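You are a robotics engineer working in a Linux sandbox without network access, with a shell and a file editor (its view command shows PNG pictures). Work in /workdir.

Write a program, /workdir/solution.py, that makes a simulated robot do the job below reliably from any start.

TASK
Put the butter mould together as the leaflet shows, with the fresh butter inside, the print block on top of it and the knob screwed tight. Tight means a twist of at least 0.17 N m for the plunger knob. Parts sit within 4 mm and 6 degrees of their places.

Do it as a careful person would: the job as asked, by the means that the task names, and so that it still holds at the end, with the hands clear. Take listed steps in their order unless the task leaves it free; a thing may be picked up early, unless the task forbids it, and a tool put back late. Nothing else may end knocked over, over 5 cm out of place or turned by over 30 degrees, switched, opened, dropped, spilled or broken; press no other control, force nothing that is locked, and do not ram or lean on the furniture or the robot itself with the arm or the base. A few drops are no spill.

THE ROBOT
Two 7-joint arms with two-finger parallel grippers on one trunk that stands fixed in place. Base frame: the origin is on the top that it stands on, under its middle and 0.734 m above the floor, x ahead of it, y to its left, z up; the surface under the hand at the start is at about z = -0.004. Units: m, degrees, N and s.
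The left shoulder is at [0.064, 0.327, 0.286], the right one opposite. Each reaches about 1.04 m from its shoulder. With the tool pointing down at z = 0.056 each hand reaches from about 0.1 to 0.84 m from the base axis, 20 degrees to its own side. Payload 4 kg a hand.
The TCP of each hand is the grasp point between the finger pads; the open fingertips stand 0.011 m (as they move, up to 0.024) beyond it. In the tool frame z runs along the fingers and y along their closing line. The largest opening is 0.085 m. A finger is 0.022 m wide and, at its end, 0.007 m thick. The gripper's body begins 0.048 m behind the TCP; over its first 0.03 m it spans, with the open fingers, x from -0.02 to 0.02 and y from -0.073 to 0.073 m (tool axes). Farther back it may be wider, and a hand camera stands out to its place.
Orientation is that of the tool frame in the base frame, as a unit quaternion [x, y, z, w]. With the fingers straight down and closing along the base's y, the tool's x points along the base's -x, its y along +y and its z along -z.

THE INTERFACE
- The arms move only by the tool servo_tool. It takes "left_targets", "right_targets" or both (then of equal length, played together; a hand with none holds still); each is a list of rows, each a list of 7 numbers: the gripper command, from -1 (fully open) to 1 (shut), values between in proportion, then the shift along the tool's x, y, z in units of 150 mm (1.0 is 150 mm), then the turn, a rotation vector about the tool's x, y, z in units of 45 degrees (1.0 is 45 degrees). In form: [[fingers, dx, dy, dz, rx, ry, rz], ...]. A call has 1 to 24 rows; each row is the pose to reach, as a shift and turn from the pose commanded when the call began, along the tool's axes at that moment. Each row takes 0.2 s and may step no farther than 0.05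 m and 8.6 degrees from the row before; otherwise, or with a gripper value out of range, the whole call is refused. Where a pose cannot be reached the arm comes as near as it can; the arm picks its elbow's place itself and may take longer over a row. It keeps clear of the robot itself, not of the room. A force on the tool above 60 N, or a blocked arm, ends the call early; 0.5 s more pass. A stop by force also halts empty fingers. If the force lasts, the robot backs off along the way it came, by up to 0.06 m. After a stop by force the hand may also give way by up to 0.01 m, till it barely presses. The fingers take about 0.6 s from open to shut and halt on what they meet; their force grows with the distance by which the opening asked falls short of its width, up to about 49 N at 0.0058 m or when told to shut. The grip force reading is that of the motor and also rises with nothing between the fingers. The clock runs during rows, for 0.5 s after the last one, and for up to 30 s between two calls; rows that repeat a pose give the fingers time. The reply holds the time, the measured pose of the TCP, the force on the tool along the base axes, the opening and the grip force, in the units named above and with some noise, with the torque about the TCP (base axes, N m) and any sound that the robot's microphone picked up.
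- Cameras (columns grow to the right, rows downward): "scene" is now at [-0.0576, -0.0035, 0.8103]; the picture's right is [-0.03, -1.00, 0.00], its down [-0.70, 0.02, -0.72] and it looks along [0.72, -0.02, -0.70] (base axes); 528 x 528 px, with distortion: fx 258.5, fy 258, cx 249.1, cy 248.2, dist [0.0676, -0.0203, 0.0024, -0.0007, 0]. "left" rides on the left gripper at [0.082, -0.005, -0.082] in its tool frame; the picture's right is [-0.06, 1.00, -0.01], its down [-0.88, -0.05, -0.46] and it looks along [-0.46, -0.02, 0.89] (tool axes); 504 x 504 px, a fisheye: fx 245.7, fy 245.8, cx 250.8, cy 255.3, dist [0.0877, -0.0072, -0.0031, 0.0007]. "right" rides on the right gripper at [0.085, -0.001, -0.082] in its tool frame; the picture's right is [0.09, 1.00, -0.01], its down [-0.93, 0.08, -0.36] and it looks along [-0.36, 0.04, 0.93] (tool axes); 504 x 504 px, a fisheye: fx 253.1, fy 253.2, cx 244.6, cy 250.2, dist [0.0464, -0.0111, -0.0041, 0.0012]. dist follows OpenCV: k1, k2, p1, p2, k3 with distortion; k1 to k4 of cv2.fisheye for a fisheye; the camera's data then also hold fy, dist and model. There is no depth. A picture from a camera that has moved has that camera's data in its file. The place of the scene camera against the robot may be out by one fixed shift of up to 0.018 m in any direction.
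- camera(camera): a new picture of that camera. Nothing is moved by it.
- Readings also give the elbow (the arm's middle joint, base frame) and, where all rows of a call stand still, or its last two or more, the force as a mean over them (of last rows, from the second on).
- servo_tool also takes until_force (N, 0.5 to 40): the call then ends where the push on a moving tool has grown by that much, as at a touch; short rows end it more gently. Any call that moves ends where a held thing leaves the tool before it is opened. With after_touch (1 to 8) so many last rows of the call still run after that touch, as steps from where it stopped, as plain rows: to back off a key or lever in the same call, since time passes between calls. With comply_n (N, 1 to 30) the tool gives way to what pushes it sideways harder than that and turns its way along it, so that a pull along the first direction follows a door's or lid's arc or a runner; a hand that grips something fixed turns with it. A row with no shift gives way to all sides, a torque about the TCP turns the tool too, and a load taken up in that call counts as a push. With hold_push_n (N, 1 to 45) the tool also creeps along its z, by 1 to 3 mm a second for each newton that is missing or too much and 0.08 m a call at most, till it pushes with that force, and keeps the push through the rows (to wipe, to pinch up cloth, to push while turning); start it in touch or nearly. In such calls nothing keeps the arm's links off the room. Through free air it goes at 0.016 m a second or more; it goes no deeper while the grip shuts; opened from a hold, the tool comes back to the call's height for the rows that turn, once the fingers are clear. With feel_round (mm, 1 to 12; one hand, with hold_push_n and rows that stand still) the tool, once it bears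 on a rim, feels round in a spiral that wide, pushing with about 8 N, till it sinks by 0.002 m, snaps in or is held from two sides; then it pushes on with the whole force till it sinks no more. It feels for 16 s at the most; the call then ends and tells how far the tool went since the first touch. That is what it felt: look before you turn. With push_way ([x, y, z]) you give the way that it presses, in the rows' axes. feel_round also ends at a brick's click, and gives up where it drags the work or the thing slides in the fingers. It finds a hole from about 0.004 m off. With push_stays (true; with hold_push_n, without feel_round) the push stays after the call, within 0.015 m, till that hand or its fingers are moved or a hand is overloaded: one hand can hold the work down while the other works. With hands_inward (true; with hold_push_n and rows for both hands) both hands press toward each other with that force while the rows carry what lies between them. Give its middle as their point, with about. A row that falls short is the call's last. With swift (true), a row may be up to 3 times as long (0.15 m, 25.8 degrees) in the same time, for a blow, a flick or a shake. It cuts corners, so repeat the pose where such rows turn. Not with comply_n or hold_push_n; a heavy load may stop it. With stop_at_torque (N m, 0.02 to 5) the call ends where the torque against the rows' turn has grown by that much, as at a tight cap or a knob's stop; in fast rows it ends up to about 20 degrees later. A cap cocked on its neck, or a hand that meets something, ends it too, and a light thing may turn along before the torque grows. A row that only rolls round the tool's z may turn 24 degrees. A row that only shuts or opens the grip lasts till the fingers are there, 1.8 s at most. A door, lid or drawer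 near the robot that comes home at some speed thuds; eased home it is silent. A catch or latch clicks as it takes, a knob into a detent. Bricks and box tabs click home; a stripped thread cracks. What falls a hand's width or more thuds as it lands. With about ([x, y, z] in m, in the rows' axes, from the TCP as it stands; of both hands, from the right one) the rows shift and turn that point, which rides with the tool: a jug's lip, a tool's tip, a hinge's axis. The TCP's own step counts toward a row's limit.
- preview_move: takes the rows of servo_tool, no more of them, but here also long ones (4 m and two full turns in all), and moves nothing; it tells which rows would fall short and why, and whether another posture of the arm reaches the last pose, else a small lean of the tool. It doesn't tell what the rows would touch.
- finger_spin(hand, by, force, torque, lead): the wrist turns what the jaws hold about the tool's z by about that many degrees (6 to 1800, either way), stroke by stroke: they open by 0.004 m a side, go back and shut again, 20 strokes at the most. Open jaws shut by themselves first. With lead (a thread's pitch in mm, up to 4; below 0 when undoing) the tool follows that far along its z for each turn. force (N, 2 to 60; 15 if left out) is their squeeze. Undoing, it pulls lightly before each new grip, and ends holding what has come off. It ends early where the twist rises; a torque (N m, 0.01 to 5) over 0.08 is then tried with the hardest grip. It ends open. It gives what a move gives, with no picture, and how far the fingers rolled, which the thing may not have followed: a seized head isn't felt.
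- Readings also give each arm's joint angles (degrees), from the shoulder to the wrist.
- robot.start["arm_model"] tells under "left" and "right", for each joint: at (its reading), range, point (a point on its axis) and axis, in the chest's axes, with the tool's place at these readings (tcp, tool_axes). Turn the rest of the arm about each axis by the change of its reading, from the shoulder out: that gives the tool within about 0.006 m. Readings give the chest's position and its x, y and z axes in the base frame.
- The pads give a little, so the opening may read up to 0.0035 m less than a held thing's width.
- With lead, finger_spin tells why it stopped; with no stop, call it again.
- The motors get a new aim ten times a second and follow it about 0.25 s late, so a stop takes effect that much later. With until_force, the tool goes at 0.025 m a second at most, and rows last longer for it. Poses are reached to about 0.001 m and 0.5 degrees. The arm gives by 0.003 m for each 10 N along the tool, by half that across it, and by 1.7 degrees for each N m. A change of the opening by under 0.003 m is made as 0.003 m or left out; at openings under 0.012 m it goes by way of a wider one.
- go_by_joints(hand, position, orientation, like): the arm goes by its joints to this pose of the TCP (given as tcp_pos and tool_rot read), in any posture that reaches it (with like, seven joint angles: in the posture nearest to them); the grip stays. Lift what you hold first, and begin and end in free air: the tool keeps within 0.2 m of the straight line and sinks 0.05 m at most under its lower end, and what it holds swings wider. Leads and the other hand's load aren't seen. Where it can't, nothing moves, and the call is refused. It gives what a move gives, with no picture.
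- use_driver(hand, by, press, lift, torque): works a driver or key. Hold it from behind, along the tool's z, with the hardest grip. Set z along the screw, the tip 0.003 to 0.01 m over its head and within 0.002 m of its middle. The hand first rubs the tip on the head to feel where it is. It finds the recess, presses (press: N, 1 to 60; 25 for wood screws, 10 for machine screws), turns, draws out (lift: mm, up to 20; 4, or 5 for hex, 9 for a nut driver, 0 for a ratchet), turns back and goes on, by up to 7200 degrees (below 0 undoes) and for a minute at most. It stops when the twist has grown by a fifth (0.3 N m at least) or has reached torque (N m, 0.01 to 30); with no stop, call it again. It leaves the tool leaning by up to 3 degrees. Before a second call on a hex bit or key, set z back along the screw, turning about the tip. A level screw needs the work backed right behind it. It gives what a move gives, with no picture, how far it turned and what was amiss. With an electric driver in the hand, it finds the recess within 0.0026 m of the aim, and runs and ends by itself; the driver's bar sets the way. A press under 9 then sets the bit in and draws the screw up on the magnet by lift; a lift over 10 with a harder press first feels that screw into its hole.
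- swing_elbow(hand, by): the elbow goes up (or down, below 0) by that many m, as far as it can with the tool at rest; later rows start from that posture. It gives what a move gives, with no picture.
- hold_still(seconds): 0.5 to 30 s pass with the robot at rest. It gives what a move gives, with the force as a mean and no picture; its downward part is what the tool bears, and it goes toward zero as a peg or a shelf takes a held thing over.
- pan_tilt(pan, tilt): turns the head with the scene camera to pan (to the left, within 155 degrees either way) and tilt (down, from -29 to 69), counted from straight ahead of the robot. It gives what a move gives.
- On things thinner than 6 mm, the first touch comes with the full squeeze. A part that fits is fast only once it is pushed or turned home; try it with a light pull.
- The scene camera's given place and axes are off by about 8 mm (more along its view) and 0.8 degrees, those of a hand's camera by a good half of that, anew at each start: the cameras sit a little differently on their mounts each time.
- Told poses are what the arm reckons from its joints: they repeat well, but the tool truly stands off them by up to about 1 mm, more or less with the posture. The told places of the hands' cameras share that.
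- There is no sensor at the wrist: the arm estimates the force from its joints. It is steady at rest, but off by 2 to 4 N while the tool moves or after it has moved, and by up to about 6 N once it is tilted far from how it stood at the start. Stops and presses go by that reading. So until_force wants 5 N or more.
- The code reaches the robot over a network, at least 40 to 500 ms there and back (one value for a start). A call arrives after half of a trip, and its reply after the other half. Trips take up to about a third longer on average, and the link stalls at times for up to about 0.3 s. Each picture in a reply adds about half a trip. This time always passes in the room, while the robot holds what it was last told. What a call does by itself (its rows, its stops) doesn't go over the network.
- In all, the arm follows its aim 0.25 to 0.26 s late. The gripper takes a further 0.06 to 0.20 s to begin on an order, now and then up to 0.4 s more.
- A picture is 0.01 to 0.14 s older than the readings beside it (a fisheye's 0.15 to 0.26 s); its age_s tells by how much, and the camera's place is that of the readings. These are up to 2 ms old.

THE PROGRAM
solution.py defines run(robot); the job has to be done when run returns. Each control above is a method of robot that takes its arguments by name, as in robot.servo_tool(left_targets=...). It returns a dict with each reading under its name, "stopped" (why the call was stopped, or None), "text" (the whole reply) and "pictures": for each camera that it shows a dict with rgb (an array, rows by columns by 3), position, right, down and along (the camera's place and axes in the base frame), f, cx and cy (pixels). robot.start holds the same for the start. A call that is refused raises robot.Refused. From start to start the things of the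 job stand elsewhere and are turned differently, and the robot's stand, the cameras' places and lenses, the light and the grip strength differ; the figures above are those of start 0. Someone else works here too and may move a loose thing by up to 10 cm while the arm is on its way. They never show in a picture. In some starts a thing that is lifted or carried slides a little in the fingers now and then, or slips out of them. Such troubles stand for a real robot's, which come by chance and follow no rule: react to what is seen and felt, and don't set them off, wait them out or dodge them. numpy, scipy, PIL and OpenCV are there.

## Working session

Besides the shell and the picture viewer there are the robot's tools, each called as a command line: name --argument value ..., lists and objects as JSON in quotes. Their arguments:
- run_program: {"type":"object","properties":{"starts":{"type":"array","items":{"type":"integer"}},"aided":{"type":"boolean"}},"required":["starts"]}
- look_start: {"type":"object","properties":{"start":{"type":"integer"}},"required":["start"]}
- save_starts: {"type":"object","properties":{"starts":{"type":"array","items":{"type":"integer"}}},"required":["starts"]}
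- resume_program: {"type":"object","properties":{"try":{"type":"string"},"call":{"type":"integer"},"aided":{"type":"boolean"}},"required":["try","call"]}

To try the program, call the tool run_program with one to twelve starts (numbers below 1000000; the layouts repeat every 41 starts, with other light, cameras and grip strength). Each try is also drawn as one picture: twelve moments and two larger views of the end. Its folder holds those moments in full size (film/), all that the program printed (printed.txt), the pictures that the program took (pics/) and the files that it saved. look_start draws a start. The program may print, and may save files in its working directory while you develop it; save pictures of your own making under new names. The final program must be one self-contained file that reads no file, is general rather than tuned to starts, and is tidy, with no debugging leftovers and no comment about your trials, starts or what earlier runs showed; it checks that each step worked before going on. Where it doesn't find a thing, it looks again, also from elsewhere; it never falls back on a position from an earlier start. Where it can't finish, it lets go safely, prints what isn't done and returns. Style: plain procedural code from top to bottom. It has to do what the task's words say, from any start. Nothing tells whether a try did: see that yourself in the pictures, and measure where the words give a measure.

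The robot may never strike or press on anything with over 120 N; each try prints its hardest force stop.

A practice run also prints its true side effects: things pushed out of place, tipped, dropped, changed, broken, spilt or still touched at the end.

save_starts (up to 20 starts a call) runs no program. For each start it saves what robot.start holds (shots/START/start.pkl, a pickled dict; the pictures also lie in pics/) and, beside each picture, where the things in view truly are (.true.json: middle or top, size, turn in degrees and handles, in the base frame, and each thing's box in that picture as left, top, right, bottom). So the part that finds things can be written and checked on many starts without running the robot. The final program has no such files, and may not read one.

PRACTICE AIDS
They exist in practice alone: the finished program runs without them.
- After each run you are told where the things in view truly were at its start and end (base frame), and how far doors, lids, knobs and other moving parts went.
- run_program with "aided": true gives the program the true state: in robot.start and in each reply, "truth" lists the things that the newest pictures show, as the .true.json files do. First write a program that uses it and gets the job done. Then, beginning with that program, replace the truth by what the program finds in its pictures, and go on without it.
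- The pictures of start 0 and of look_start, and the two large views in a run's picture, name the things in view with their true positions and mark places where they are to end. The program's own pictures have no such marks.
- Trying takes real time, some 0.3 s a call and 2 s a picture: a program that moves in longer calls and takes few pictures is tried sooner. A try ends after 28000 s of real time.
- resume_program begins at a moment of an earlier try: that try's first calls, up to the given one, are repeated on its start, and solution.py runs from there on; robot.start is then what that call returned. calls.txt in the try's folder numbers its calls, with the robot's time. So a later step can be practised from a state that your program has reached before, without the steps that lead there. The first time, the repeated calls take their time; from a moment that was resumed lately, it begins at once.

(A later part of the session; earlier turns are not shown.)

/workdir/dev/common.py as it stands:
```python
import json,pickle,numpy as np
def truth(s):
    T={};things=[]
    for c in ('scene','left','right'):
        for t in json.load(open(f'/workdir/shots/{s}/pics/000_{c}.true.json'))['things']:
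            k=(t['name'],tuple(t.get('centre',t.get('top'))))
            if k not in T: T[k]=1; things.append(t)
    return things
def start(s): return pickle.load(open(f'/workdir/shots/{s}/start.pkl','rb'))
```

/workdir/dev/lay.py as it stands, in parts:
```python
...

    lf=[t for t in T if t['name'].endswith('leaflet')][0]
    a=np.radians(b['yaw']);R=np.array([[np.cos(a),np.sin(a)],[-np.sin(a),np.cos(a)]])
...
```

View /workdir/view/m.png

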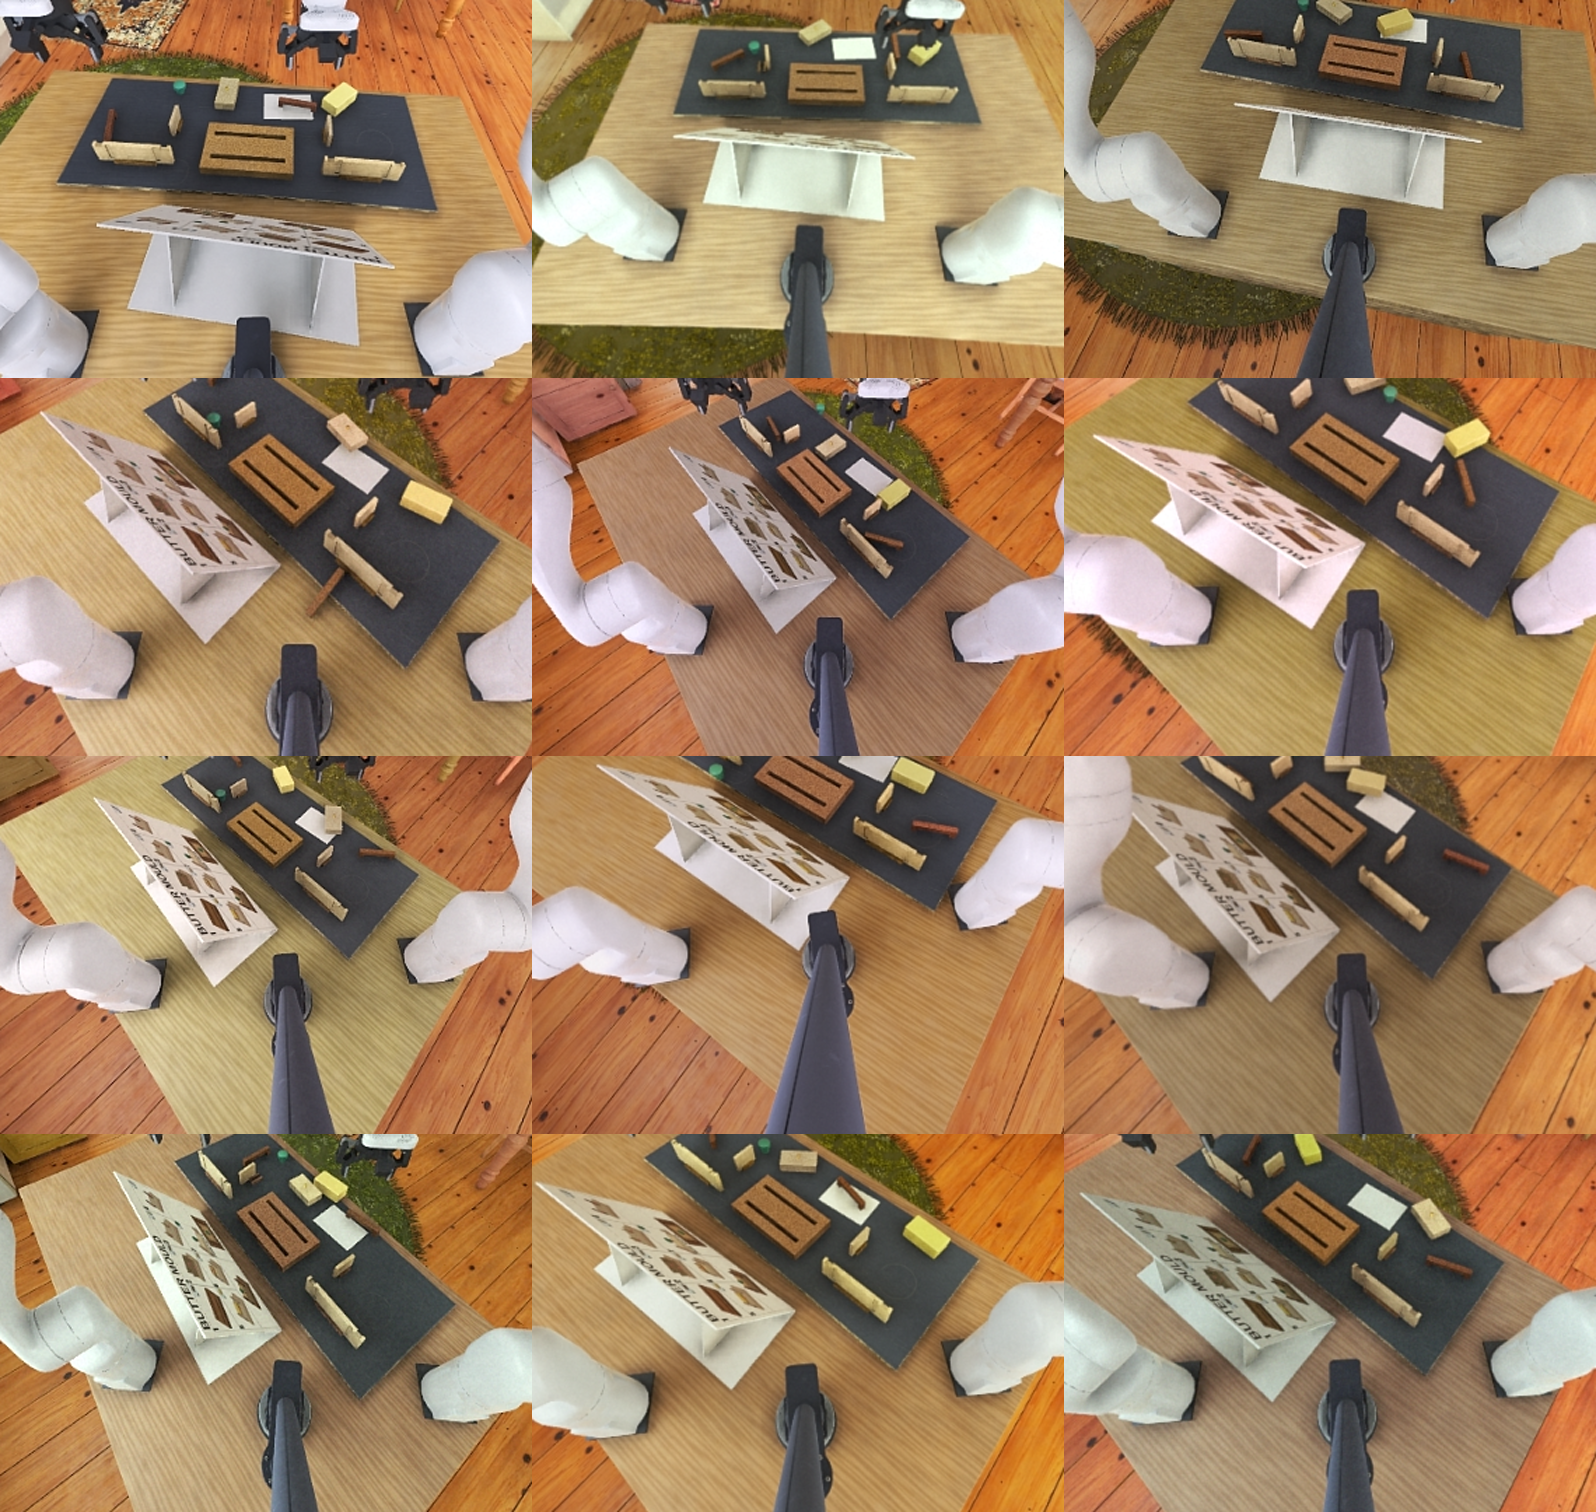

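```bash
cd /workdir; sed -i "s/lf=\[t for t in T if t\['name'\].endswith('leaflet')\]\[0\]/lf=([t for t in T if t['name'].endswith('leaflet')]+[b])[0]/" dev/lay.py; python3 dev/lay.py | tail -25
```

```text
15 n=11 base [0.441, 0.078, 0.025] yaw 48.0 sc 0.933 z 0.011 leaf [0. 0.] 0.0| l[-268   41]0 s[-199  -64]0 l[291  58]0 s[198 -66]180 **plunger knob tilt 0 z[0.0, 0.034]
16 n=12 base [0.434, 0.027, 0.021] yaw 48.0 sc 0.969 z 0.006 leaf [0.024 0.244] -5.0| l[-267   41]0 s[-198  -63]0 l[267  12]351 s[199 -65]180 **plunger knob tilt 0 z[-0.005, 0.03]
17 n=12 base [0.379, 0.035, 0.018] yaw 46.0 sc 0.928 z 0.004 leaf [-0.016  0.251] -2.0| l[-269   38]0 s[-198  -66]0 l[268  42]0 s[219 -56]188 **plunger knob tilt 0 z[-0.007, 0.027]
18 n=12 base [0.431, 0.042, 0.023] yaw 50.0 sc 0.956 z 0.009 leaf [0.049 0.255] -9.0| l[-268   38]0 s[-198  -65]0 l[281  41]0 s[198 -63]180
19 n=12 base [0.489, -0.002, 0.022] yaw 93.0 sc 0.997 z 0.007 leaf [0.053 0.241] 4.0| l[-269   38]0 s[-199  -66]0 **yoke tilt 7 z[-0.005, 0.038] l[267  41]0 s[199 -64]359
20 n=12 base [0.411, 0.006, 0.024] yaw 38.0 sc 0.974 z 0.009 leaf [-0.039  0.236] -2.0| l[-269   38]0 s[-199  -66]0 l[261  16]6 s[219 -48]197
21 n=12 base [0.437, -0.086, 0.021] yaw 92.0 sc 0.992 z 0.006 leaf [0.04  0.247] -3.0| l[-269   42]0 s[-200  -64]178 l[269  37]0 s[199 -52]359
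22 n=12 base [0.422, 0.039, 0.021] yaw 51.0 sc 0.956 z 0.007 leaf [0.024 0.253] -3.0| l[-269   39]0 s[-199  -65]0 l[268  40]0 s[180 -59]175
23 n=12 base [0.452, 0.057, 0.024] yaw 93.0 sc 1.006 z 0.009 leaf [0.013 0.253] 1.0| l[-269   39]0 s[-199  -65]180 l[268  41]0 s[199 -63]180
24 n=12 base [0.438, 0.036, 0.024] yaw 43.0 sc 0.942 z 0.01 leaf [-0.039  0.26 ] -7.0| l[-269   42]0 s[-200  -63]0 l[269  38]0 s[198 -66]180
25 n=12 base [0.396, 0.017, 0.022] yaw 46.0 sc 0.956 z 0.007 leaf [0.035 0.263] 11.0| l[-269   39]0 s[-199  -65]0 l[269  41]0 s[199 -63]180
26 n=12 base [0.497, 0.009, 0.021] yaw 94.0 sc 1.001 z 0.006 leaf [0.061 0.254] -4.0| l[-268   41]180 s[-200  -63]180 l[286  63]1 s[198 -65]180
27 n=12 base [0.436, 0.047, 0.021] yaw 50.0 sc 0.988 z 0.006 leaf [-0.021  0.258] 4.0| l[-270   38]0 s[-199  -67]0 l[273  20]3 s[180 -80]177
28 n=12 base [0.479, 0.041, 0.017] yaw 38.0 sc 0.937 z 0.003 leaf [0.002 0.252] 4.0| l[-268   38]0 s[-198  -66]0 l[268  42]0 s[200 -63]180
29 n=12 base [0.418, 0.052, 0.02] yaw 51.0 sc 0.997 z 0.005 leaf [0.025 0.257] -3.0| l[-268   40]0 s[-199  -64]0 l[269  39]0 s[200 -65]180
30 n=12 base [0.448, 0.033, 0.019] yaw 43.0 sc 1.006 z 0.004 leaf [0.015 0.262] 5.0| l[-268   42]0 s[-199  -63]0 l[269  39]0 s[180 -62]177
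31 n=12 base [0.403, -0.051, 0.021] yaw 85.0 sc 0.942 z 0.007 leaf [0.041 0.251] 0.0| l[-267   42]0 s[-199  -62]0 l[268  38]0 s[198 -66]180
32 n=12 base [0.421, 0.012, 0.017] yaw 50.0 sc 0.974 z 0.002 leaf [0.011 0.267] -1.0| l[-268   39]0 s[-198  -66]0 l[268  41]0 s[199 -63]180
33 n=12 base [0.474, 0.053, 0.02] yaw 93.0 sc 0.933 z 0.006 leaf [0.003 0.269] -4.0| l[-268   39]0 s[-199  -66]0 l[280  70]354 s[198 -64]180
34 n=12 base [0.423, -0.007, 0.024] yaw 43.0 sc 0.979 z 0.009 leaf [-0.01   0.237] 1.0| l[-270   38]0 s[-199  -66]180 l[268  42]0 s[200 -63]180
35 n=12 base [0.418, -0.033, 0.016] yaw 83.0 sc 0.951 z 0.002 leaf [0.052 0.245] 0.0| l[-268   38]0 s[-199  -66]0 l[268  41]0 s[200 -63]2
36 n=12 base [0.406, 0.115, 0.023] yaw 96.0 sc 0.997 z 0.008 leaf [-0.039  0.243] 0.0| l[-269   40]0 s[-229  -63]354 l[269  40]0 s[199 -64]180
37 n=12 base [0.417, 0.081, 0.02] yaw 49.0 sc 0.933 z 0.006 leaf [0.047 0.253] 9.0| l[-269   40]0 s[-200  -64]0 l[269  39]0 s[198 -65]180
38 n=12 base [0.452, 0.061, 0.022] yaw 47.0 sc 0.942 z 0.008 leaf [-0.012  0.243] -3.0| l[-269   41]0 s[-200  -64]0 l[268  39]0 s[198 -65]180
39 n=12 base [0.419, 0.01, 0.023] yaw 45.0 sc 0.974 z 0.008 leaf [0.034 0.253] 1.0| l[-269   39]0 s[-199  -65]0 l[268  40]0 s[198 -65]180
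```

View /workdir/view/m.png

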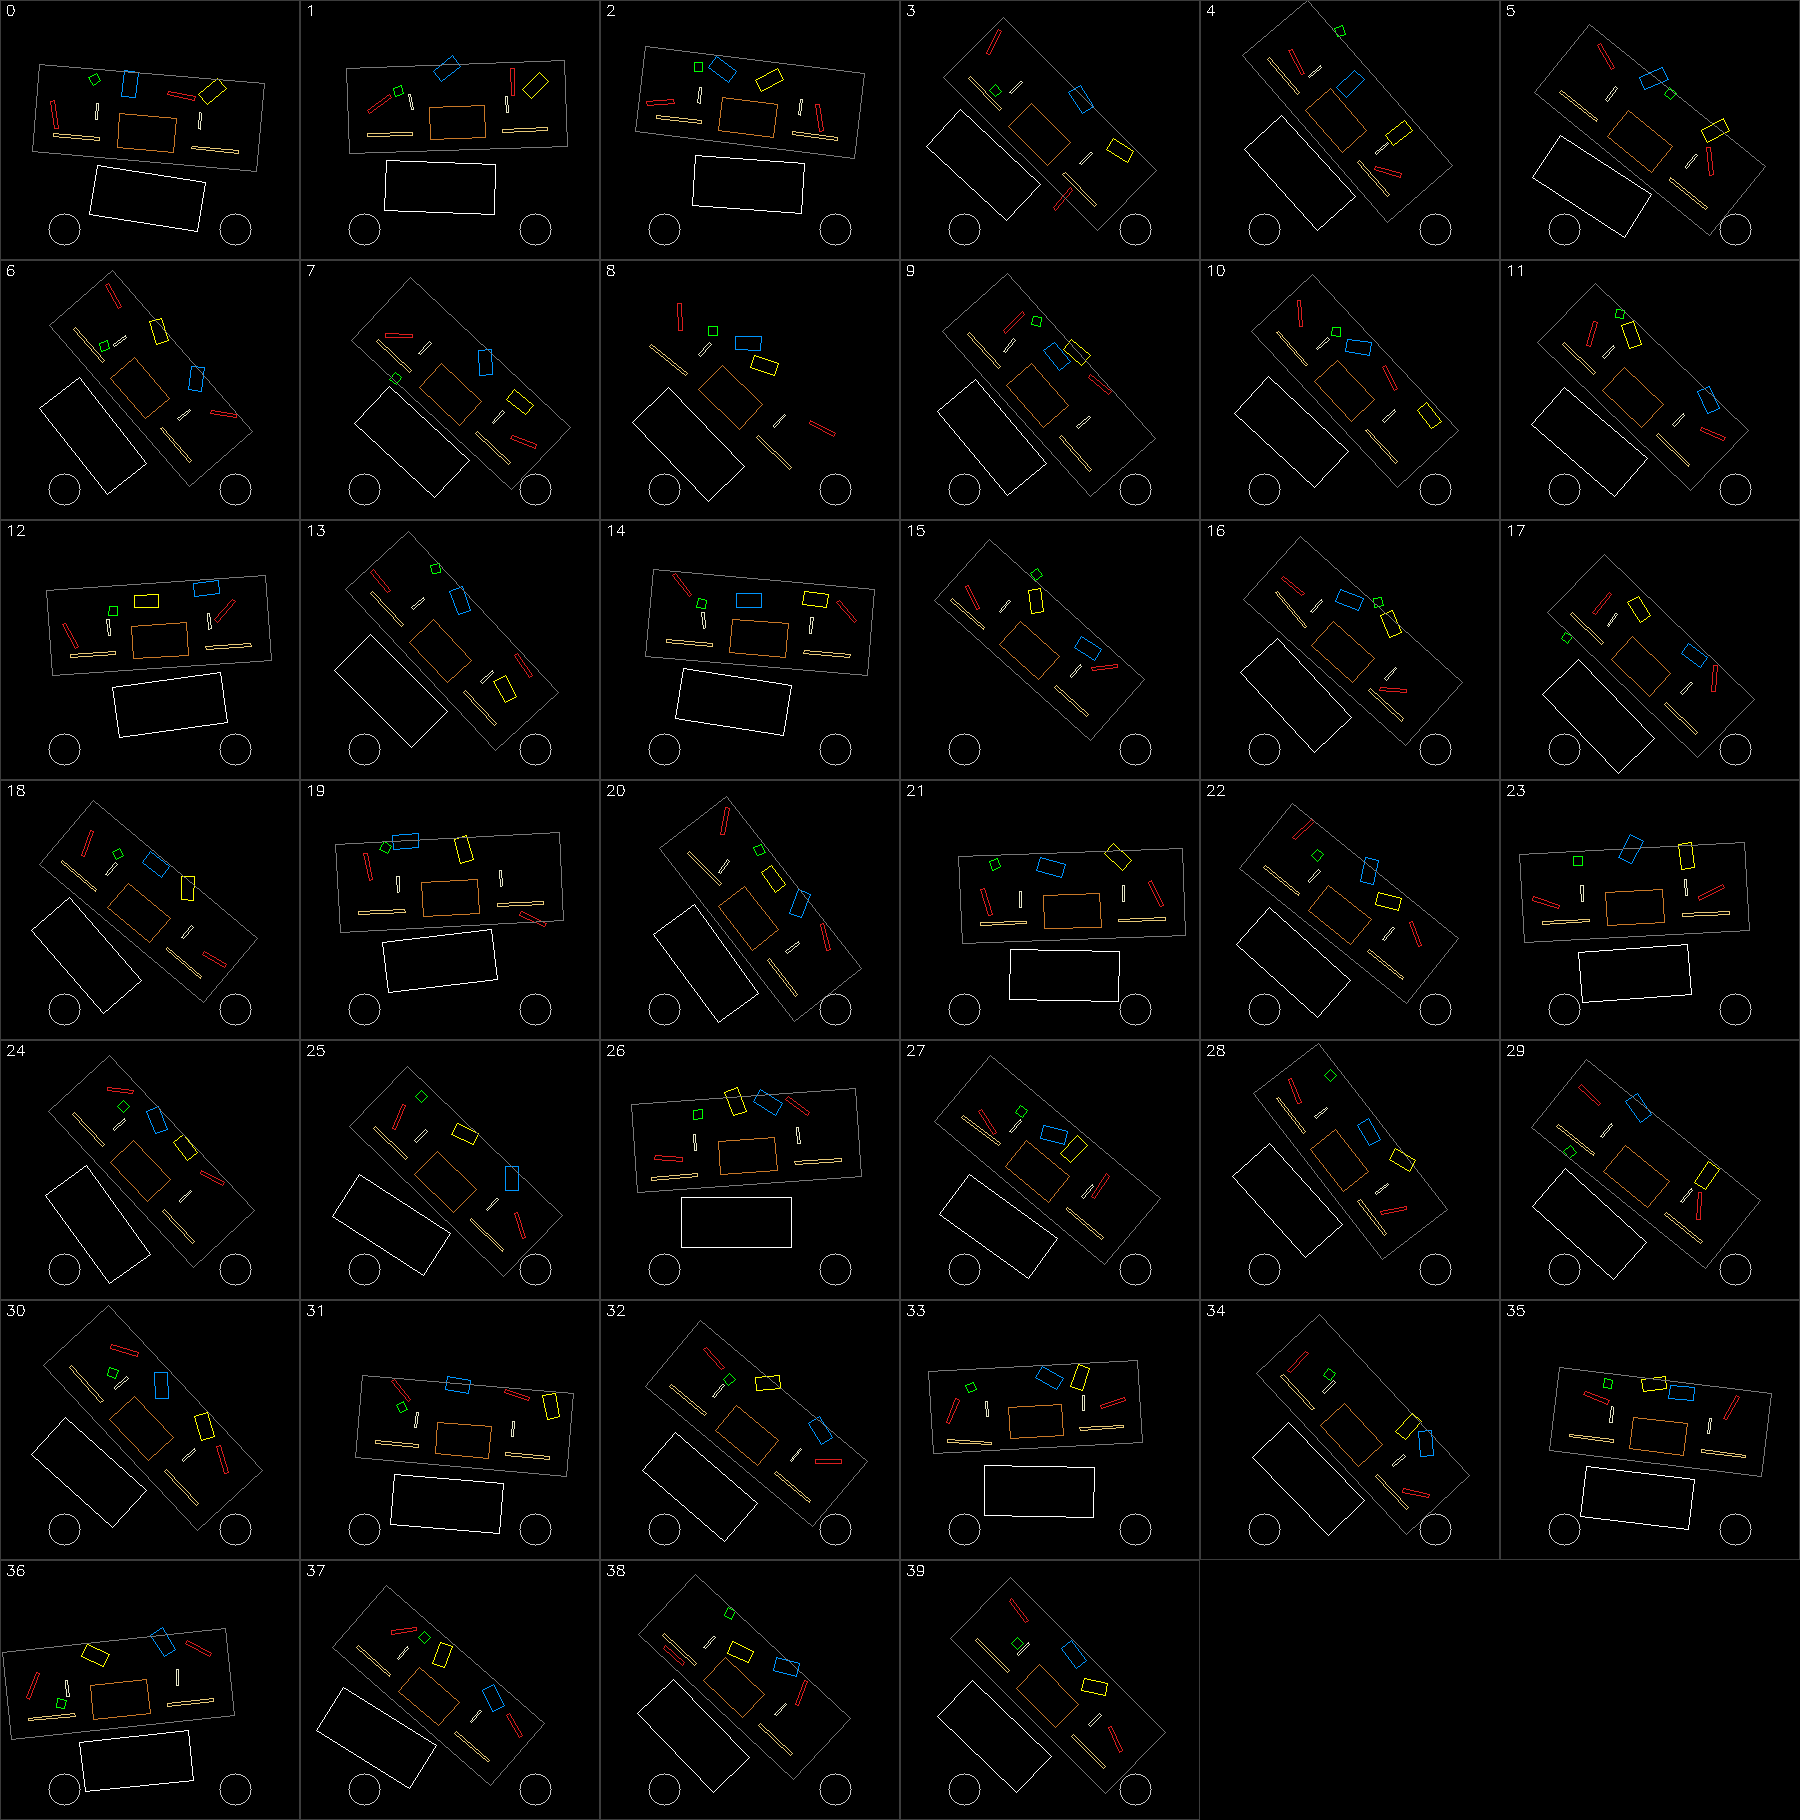

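```bash
cd /workdir; cat > dev/explib.py <<'E'
import numpy as np, cv2, pickle, time
from scipy.spatial.transform import Rotation as Rot
S={'n':0,'log':[]}
def pose(r,h): return np.array(r[h+'_tcp_pos']),Rot.from_quat(r[h+'_tool_rot']).as_matrix()
def init(robot):
    S['robot']=robot;S['r']=robot.start;S['g']={'left':-1,'right':-1}
    S['cmd']={h:pose(robot.start,h) for h in('left','right')}
def down(yaw,tilt=0):
    "yaw: direction in which the camera looks (tool -x); tilt: fingers lean that way"
    return Rot.from_euler('z',yaw,degrees=True).as_matrix()@Rot.from_euler('y',-tilt,degrees=True).as_matrix()@np.diag([-1.,1,-1])
def brief(r,h):
    return f"t={r['clock']} p={r[h+'_tcp_pos']} F={r[h+'_wrist_force']} T={r[h+'_torque']} w={r[h+'_gripper_width']} gf={r[h+'_finger_force']} stop={r['stopped']}"
def move(h,p,R=None,g=None,step=0.04,hold=0,**kw):
    p0,R0=S['cmd'][h]; p=np.array(p,float); R=R0 if R is None else R
    if g is not None:S['g'][h]=g
    rv=Rot.from_matrix(R0.T@R).as_rotvec()
    n=max(1,int(np.ceil(max(np.linalg.norm(p-p0)/step,np.degrees(np.linalg.norm(rv))/8))))
    W=[(p0+(p-p0)*i/n,R0@Rot.from_rotvec(rv*i/n).as_matrix()) for i in range(1,n+1)]
    W+=[W[-1]]*hold
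    for i in range(0,len(W),24):
        pc,Rc=S['cmd'][h]
        rows=[[float(S['g'][h])]+list(Rc.T@(q-pc)/0.15)+list(np.degrees(Rot.from_matrix(Rc.T@Q).as_rotvec())/45) for q,Q in W[i:i+24]]
        r=S['robot'].servo_tool(**{h+'_targets':[[float(x) for x in row] for row in rows]},**kw);S['r']=r
        S['cmd'][h]=W[i:i+24][-1]
        if r['stopped'] or np.linalg.norm(pose(r,h)[0]-S['cmd'][h][0])>0.004:
            print('  !!',r['stopped'],pose(r,h)[0]-S['cmd'][h][0]);S['cmd'][h]=pose(r,h);break
    return r
def joints(h,p,R,like=None):
    kw={} if like is None else {'like':like}
    r=S['robot'].go_by_joints(hand=h,position=[float(x) for x in p],orientation=[float(x) for x in Rot.from_matrix(R).as_quat()],**kw)
    S['r']=r;S['cmd'][h]=(np.array(p,float),R);return r
def snap(c,tag=''):
    r=S['robot'].camera(camera=c);S['r']=r
    d={k:v for k,v in r.items()};d['tag']=tag;d['cam']=c
    S['log'].append(d);return r
def dump(): pickle.dump(S['log'],open('log.pkl','wb'))
E
cat > dev/e1.py <<'E'
def run(robot):
    init(robot)
    print(robot.start['truth'][:2])
    T=robot.start['truth']
    get=lambda n:[t for t in T if t['name']==n]
    t0=time.time()
    r=move('left',[0.40,0.40,0.30],down(0))
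    print(r['text'],r.keys(),r['pictures'].keys(),time.time()-t0)
    b=np.array(get('mould base')[0]['centre'])
    h='right'
    r=move(h,b+[0,0,0.15],down(-5));print(brief(r,h),r[h+'_joint angles'])
    r=snap(h,'base');print(r['text'],time.time()-t0)
    for yaw in(-45,45,90,-90,170):
        R=down(yaw);pc,Rc=S['cmd'][h]
        print(yaw,robot.preview_move(right_targets=[[-1,0,0,0]+list(np.degrees(Rot.from_matrix(Rc.T@R).as_rotvec())/45)])['text'])
    for yaw in(-90,-180):
        r=move(h,b+[0,0,0.15],down(yaw));print(brief(r,h),r[h+'_joint angles'])
        snap(h,'base')
    r=move(h,[0.36,-0.02,0.2],down(-189,35));print(brief(r,h),r[h+'_joint angles'])
    snap(h,'leaf')
    for y in(-0.12,0,0.1):
      for x,z in((0.28,0.2),(0.33,0.1)):
        r=move(h,[x+y*0.15,y,z],down(-189,35));print(brief(r,h),r[h+'_joint angles'])
        snap(h,'leaf')
    snap('scene')
    dump()
E
cat dev/explib.py dev/e1.py > solution.py
```

```text
(no output)
```

run_program --starts '[0]' --aided true

```text
start 0: the program ran to its end; ended at 28 s after 27 calls; force stops 0; side effects: none; picture: runs/003_start0/film.png
truly, at the start (base frame, m): mould base middle [0.431, 0.012, 0.023], turned 85.0 degrees; long mould side middle [0.367, -0.251, 0.041], turned 85.0 degrees; short mould end middle [0.477, -0.192, 0.035], turned -95.0 degrees; yoke middle [0.574, -0.121, 0.023], turned 168.0 degrees; long mould side middle [0.416, 0.283, 0.041], turned 85.0 degrees; short mould end middle [0.513, 0.204, 0.035], turned -95.0 degrees; yoke middle [0.501, 0.368, 0.023], turned -82.0 degrees; block of fresh butter middle [0.591, -0.24, 0.028], turned 132.0 degrees; print block middle [0.618, 0.076, 0.028], turned 173.0 degrees; plunger knob middle [0.638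, 0.212, 0.026], turned -149.0 degrees; black work board middle [0.49, 0.007, 0.008], turned 85.0 degrees; butter mould leaflet middle [0.179, 0.009, 0.129], turned 81.0 degrees
truly, at the end (base frame, m): mould base middle [0.431, 0.012, 0.023], turned 85.0 degrees; long mould side middle [0.367, -0.251, 0.041], turned 85.0 degrees; short mould end middle [0.477, -0.192, 0.035], turned -95.0 degrees; yoke middle [0.574, -0.121, 0.023], turned 168.0 degrees; long mould side middle [0.416, 0.283, 0.041], turned 85.0 degrees; short mould end middle [0.513, 0.204, 0.035], turned -95.0 degrees; yoke middle [0.501, 0.368, 0.023], turned -82.0 degrees; block of fresh butter middle [0.591, -0.24, 0.028], turned 132.0 degrees; print block middle [0.618, 0.076, 0.028], turned 173.0 degrees; plunger knob middle [0.638, 0.212, 0.026], turned -149.0 degrees; butter mould leaflet middle [0.179, 0.009, 0.129], turned 81.0 degrees; black work board middle [0.49, 0.007, 0.008], turned 85.0 degrees
78.2, 140.9]
right_elbow: [0.209, -0.3191, 0.6791]
left joints allow a turn about the tool's z of: [50.0, -360.0]
chest position: [-0.0, 0.0003, 0.2858]
chest axes: [[1.0, 0.0, 0.0], [0.0, 1.0, 0.0], [0.0, 0.0, 1.0]]
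head pan, tilt: [-2.0, 44.1] dict_keys(['stopped', 'text', 'clock', 'left_tcp_pos', 'left_tool_rot', 'left_wrist_force', 'left_torque', 'left_gripper_width', 'left_finger_force', 'left_joint angles', 'left_elbow', 'right_tcp_pos', 'right_tool_rot', 'right_wrist_force', 'right_torque', 'right_gripper_width', 'right_finger_force', 'right_joint angles', 'right_elbow', "left joints allow a turn about the tool's z of", 'chest position', 'chest axes', 'head pan, tilt', 'truth', 'pictures']) dict_keys([]) 0.9106242656707764
t=3.3 p=[0.4305, 0.0123, 0.1727] F=[0.7, -1.6, 0.5] T=[0.08, -0.11, 0.16] w=0.0851 gf=0.0 stop=None [25.6, 36.6, -28.3, 85.5, 18.5, 62.6, 117.4]
taken 3.09558367729187
-45 every row is in reach
45 every row is in reach
90 every row is in reach
-90 every row is in reach
170 right hand would fall short: row 1 (row 1: joint 6, 7 at its end (1 is at the shoulder); short by 0.001 m and 76.0 degrees; another posture of the arm reaches the last pose)
t=8.4 p=[0.4307, 0.0124, 0.173] F=[1.2, -0.6, 0.3] T=[-0.13, 0.0, 0.12] w=0.0851 gf=0.0 stop=None [38.7, 33.6, -6.0, 86.0, 3.4, 60.6, 44.6]
t=12.0 p=[0.4307, 0.0121, 0.173] F=[-1.1, -0.5, 0.3] T=[0.01, -0.25, 0.0] w=0.0851 gf=0.1 stop=None [52.3, 33.6, 15.7, 86.6, -9.9, 61.2, -34.2]
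t=14.3 p=[0.3596, -0.0202, 0.2003] F=[1.1, -1.1, 2.3] T=[0.03, -0.18, -0.12] w=0.0851 gf=0.1 stop=None [36.6, 41.0, 10.9, 77.9, -26.6, 92.0, -29.1]
t=16.6 p=[0.2619, -0.1204, 0.2002] F=[1.5, 0.6, 0.7] T=[-0.16, -0.05, -0.09] w=0.0851 gf=0.1 stop=None [33.8, 26.1, 11.5, 106.2, -22.7, 80.4, -20.8]
t=18.6 p=[0.3119, -0.12, 0.0999] F=[0.6, -1.9, 1.0] T=[0.05, -0.15, -0.25] w=0.0851 gf=0.1 stop=None [29.9, 41.1, 10.6, 102.3, -24.4, 71.4, -14.0]
t=20.9 p=[0.2798, 0.0005, 0.2003] F=[1.2, 0.4, 2.6] T=[-0.21, -0.23, -0.11] w=0.0851 gf=0.1 stop=None [42.8, 34.6, 8.7, 90.2, -28.3, 83.9, -33.3]
t=22.8 p=[0.3302, 0.0002, 0.1004] F=[2.0, 0.3, 1.2] T=[-0.09, -0.13, -0.14] w=0.0851 gf=0.0 stop=None [38.6, 47.7, 8.0, 86.0, -28.8, 77.3, -26.5]
t=24.9 p=[0.2946, 0.0999, 0.2006] F=[0.3, 0.8, 1.0] T=[-0.19, -0.24, -0.05] w=0.0851 gf=0.0 stop=None [48.3, 43.7, 7.6, 72.1, -31.5, 89.3, -43.3]
t=26.8 p=[0.3452, 0.0999, 0.1002] F=[0.8, 0.4, 1.3] T=[-0.13, -0.14, -0.11] w=0.0851 gf=0.1 stop=None [44.3, 55.7, 7.1, 67.2, -31.4, 84.4, -37.3]
```

```bash
cd /workdir; ls -R runs/003_start0 | head -70; cat runs/003_start0/calls.txt | cut -c1-200 | head; head -c 1500 runs/003_start0/printed.txt; cat > dev/show.py <<'E'
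import sys,pickle,cv2,numpy as np
L=pickle.load(open(sys.argv[1]+'/log.pkl','rb'))
idx=[int(x) for x in sys.argv[2].split(',')];z=float(sys.argv[3]);nc=int(sys.argv[4]) if len(sys.argv)>4 else 2
ims=[]
for i in idx:
    im=cv2.resize(L[i]['pictures'][L[i]['cam']]['rgb'],None,fx=z,fy=z,interpolation=cv2.INTER_CUBIC)[:int(504*z),:int(504*z)].copy()
    cv2.putText(im,f"{i} {L[i]['tag']}",(5,20),0,0.6,(255,0,255),2);ims.append(im)
while len(ims)%nc: ims.append(ims[0]*0)
cv2.imwrite('view/m.png',np.vstack([np.hstack(ims[i:i+nc]) for i in range(0,len(ims),nc)])[:,:,::-1])
E
python3 dev/show.py runs/003_start0 3,6,4,8 1.8
```

```text
runs/003_start0:
calls.txt
film
film.png
log.pkl
pics
printed.txt
solution.py

runs/003_start0/film:
00_0s.png
01_5s.png
02_5s.png
03_12s.png
04_12s.png
05_19s.png
06_19s.png
07_25s.png
08_25s.png
09_28s.png
10_28s.png
11_28s.png

runs/003_start0/pics:
000_left.json
000_left.png
000_right.json
000_right.png
000_scene.json
000_scene.png
003_right.json
003_right.png
011_right.json
011_right.png
014_right.json
014_right.png
016_right.json
016_right.png
018_right.json
018_right.png
021_right.json
021_right.png
023_right.json
023_right.png
025_right.json
025_right.png
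028_right.json
028_right.png
030_right.json
030_right.png
031_scene.json
031_scene.png
1 1.3 s servo_tool
2 3.3 s servo_tool
3 3.6 s camera
4 4.1 s preview_move
5 4.4 s preview_move
6 4.7 s preview_move
7 5.0 s preview_move
8 5.3 s preview_move
9 8.4 s servo_tool
10 8.7 s camera
[{'name': 'mould base', 'centre': [0.431, 0.012, 0.023], 'size': [0.219, 0.129, 0.03], 'yaw': 85.0, 'tilt': 0, 'foot_top_z': [0.008, 0.038]}, {'name': 'long mould side', 'centre': [0.367, -0.251, 0.041], 'size': [0.179, 0.011, 0.066], 'yaw': 85.0, 'tilt': 0, 'foot_top_z': [0.008, 0.074]}]
clock: 1.3
left_tcp_pos: [0.4, 0.3996, 0.3004]
left_tool_rot: [0.0, 1.0, -0.001, 0.001]
left_wrist_force: [0.4, 0.5, 0.0]
left_torque: [0.1, 0.09, 0.04]
left_gripper_width: 0.0851
left_finger_force: 0.1
left_joint angles: [111.3, -50.3, 67.6, 102.6, 46.0, 98.3, 134.6]
left_elbow: [0.1849, 0.6249, 0.5588]
right_tcp_pos: [0.4448, -0.1196, 0.3066]
right_tool_rot: [0.001, 1.0, 0.0, 0.001]
right_wrist_force: [0.1, 0.0, 0.0]
right_torque: [0.0, 0.01, 0.0]
right_gripper_width: 0.0851
right_finger_force: 0.0
right_joint angles: [6.7, 21.3, -31.8, 83.7, 11.3, 78.2, 140.9]
right_elbow: [0.209, -0.3191, 0.6791]
left joints allow a turn about the tool's z of: [50.0, -360.0]
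chest position: [-0.0, 0.0003, 0.2858]
chest axes: [[1.0, 0.0, 0.0], [0.0, 1.0, 0.0], [0.0, 0.0, 1.0]]
head pan, tilt: [-2.0, 44.1] dict_keys(['stopped', 'text', 'clock', 'left_tcp_pos', 'left_tool_rot', 'left_wrist_force', 'left_torque', 'left_gripper_width', 'left_finger_force', 'left_joint angles', 'left_elbow', 'right_tcp_pos', 'right_tool_rot', 'right_wrist_force', 'right_torque', 'right_gripper_width', 'right_finger_force', 'right_joint angles', 'right_elbow', "left joints allow a turn about the tool's z of", 'chest position', 
```

View /workdir/view/m.png

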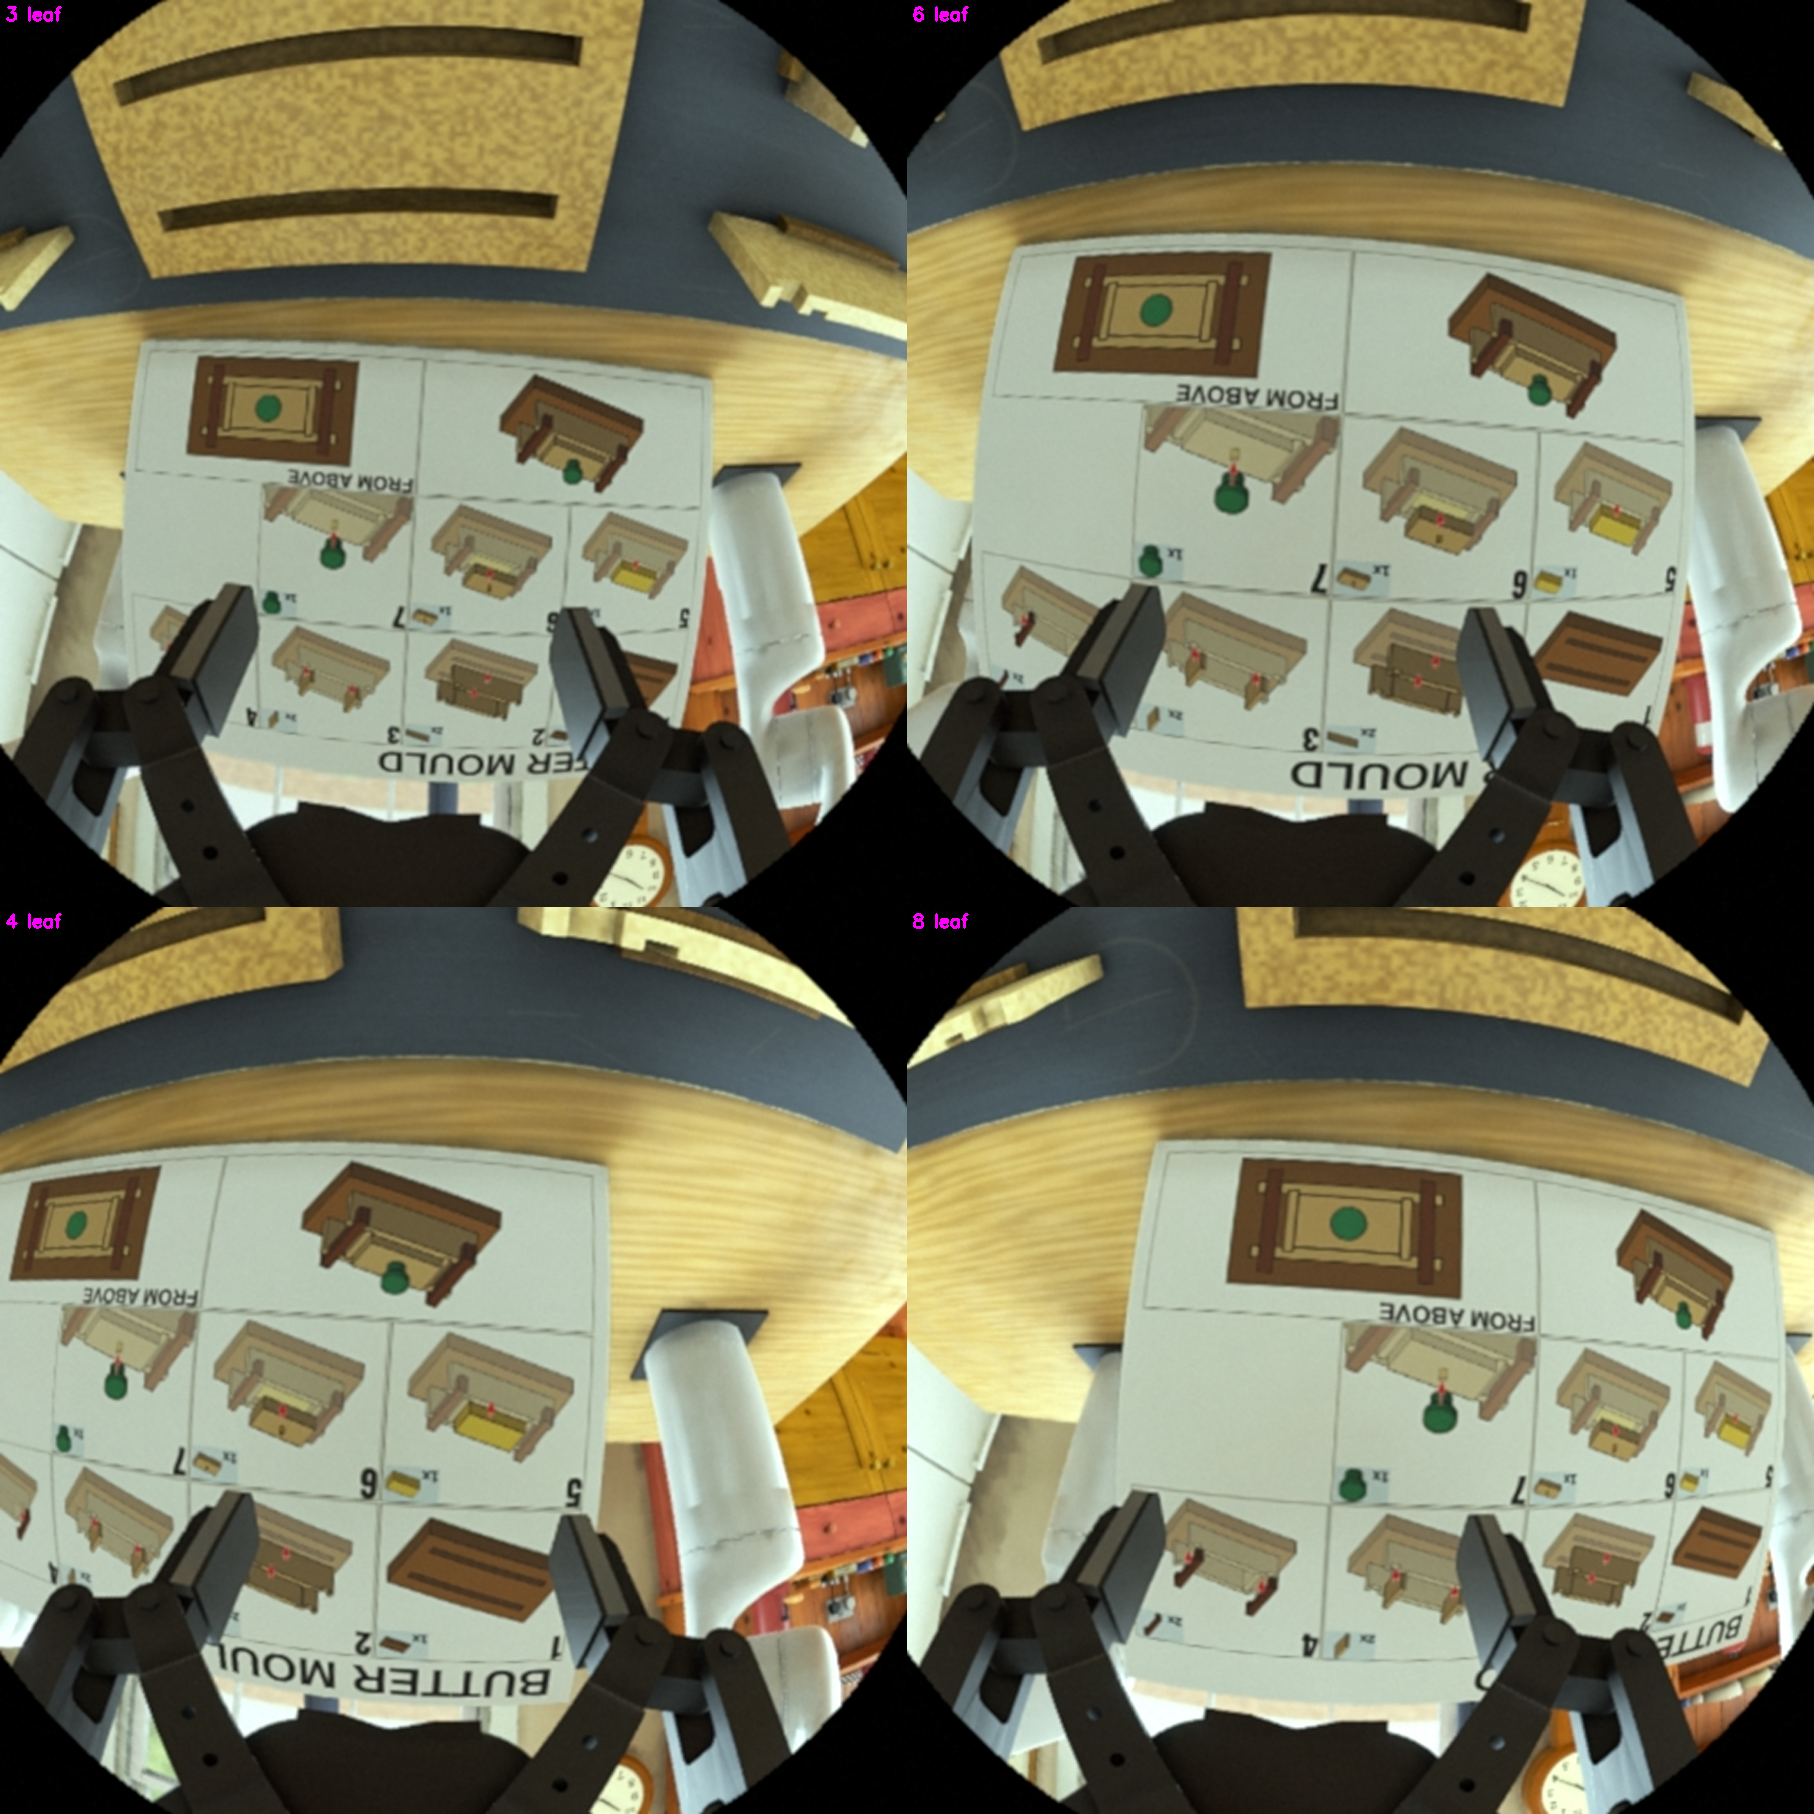

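```bash
cd /workdir; cat >> dev/common.py <<'E'
import cv2
def project(c,P):
    P=np.asarray(P,float);d=P-c['position']
    x,y,z=d@c['right'],d@c['down'],d@c['along'];k=c['dist']
    if c['model']=='fisheye':
        r=np.hypot(x,y)+1e-12;t=np.arctan2(r,z);t2=t*t
        s=t*(1+t2*(k[0]+t2*(k[1]+t2*(k[2]+t2*k[3]))))/r
        u,v=x*s,y*s
    else:
        x,y=x/z,y/z;r2=x*x+y*y;s=1+r2*(k[0]+r2*(k[1]+r2*k[4]))
        u=x*s+2*k[2]*x*y+k[3]*(r2+2*x*x);v=y*s+k[2]*(r2+2*y*y)+2*k[3]*x*y
    return np.stack([c['f']*u+c['cx'],c['fy']*v+c['cy']],-1)
def rectify(c,o,eu,ev,nu,nv,interp=cv2.INTER_CUBIC):
    U,V=np.meshgrid(np.arange(nu)-(nu-1)/2,np.arange(nv)-(nv-1)/2)
    px=project(c,np.array(o)+U[...,None]*np.array(eu)+V[...,None]*np.array(ev)).astype(np.float32)
    return cv2.remap(c['rgb'],px[...,0],px[...,1],interp)
E
cat > dev/leaf.py <<'E'
import sys; sys.path.insert(0,'dev')
from common import *
ims=[]
for s in range(40):
    T=truth(s);d=start(s)
    lf=[t for t in T if t['name'].endswith('leaflet')]
    if not lf: continue
    lf=lf[0];a=np.radians(lf['yaw']);u=np.array([np.cos(a),np.sin(a),0]);v=np.array([-np.sin(a),np.cos(a),0])
    t=np.radians(30);up=v*np.sin(t)+np.array([0,0,np.cos(t)])
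    im=rectify(d['pictures']['right'],np.array(lf['centre'])-v*0.015,u*0.0018,-up*0.0018,260,180)
    cv2.putText(im,str(s),(5,15),0,0.5,(255,0,255));ims.append(im)
ims+=[ims[0]*0]*3
cv2.imwrite('view/m.png',np.vstack([np.hstack(ims[i:i+6]) for i in range(0,42,6)])[:,:,::-1])
E
python3 dev/leaf.py
cat > dev/e2.py <<'E'
def look(h,target,yaw,tilt,dist,tag):
    R=down(yaw,tilt)
    d=np.array([-0.3,0,0.95])
    p=np.array(target)-R@(np.array([0.083,0,-0.082])+d*dist)
    p[2]=max(p[2],0.105)
    r=move(h,p,R);print(tag,brief(r,h),r[h+'_joint angles'])
    snap(h,tag)
def run(robot):
    init(robot)
    T=robot.start['truth']
    get=lambda n:[np.array(t['centre']) for t in T if t['name']==n]
    move('left',[0.40,0.45,0.30],down(0))
    h='right'
    s=get('long mould side')[0]
    look(h,s,-5,0,0.18,'side')
    look(h,s+[0,0.05,0],-5,-18,0.16,'side')
    look(h,s+[0,-0.05,0],-5,-18,0.16,'side')
    look(h,s,-5,30,0.2,'side')
    e=get('short mould end')[0]
    look(h,e,-5,-18,0.16,'end')
    y=get('yoke')[0]
    look(h,y,-12,-18,0.16,'yoke')
    look(h,y,-12,35,0.22,'yoke')
    b=get('block of fresh butter')[0]
    look(h,b,-48,0,0.18,'butter')
    look(h,e,-95,30,0.2,'end')
    look(h,s,-95,20,0.22,'side')
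    look(h,s,-185,30,0.2,'side')
    move(h,[0.4,-0.35,0.3],down(-90))
    h='left'
    look(h,get('long mould side')[1],-5,0,0.18,'side')
    k=get('plunger knob')[0]
    look(h,k,0,-18,0.16,'knob')
    look(h,k,0,40,0.2,'knob')
    p=get('print block')[0]
    look(h,p,-7,-18,0.16,'print')
    look(h,p,-7,40,0.2,'print')
    look(h,p,-97,40,0.2,'print')
    dump()
E
cat dev/explib.py dev/e2.py > solution.py
```

```text
(no output)
```

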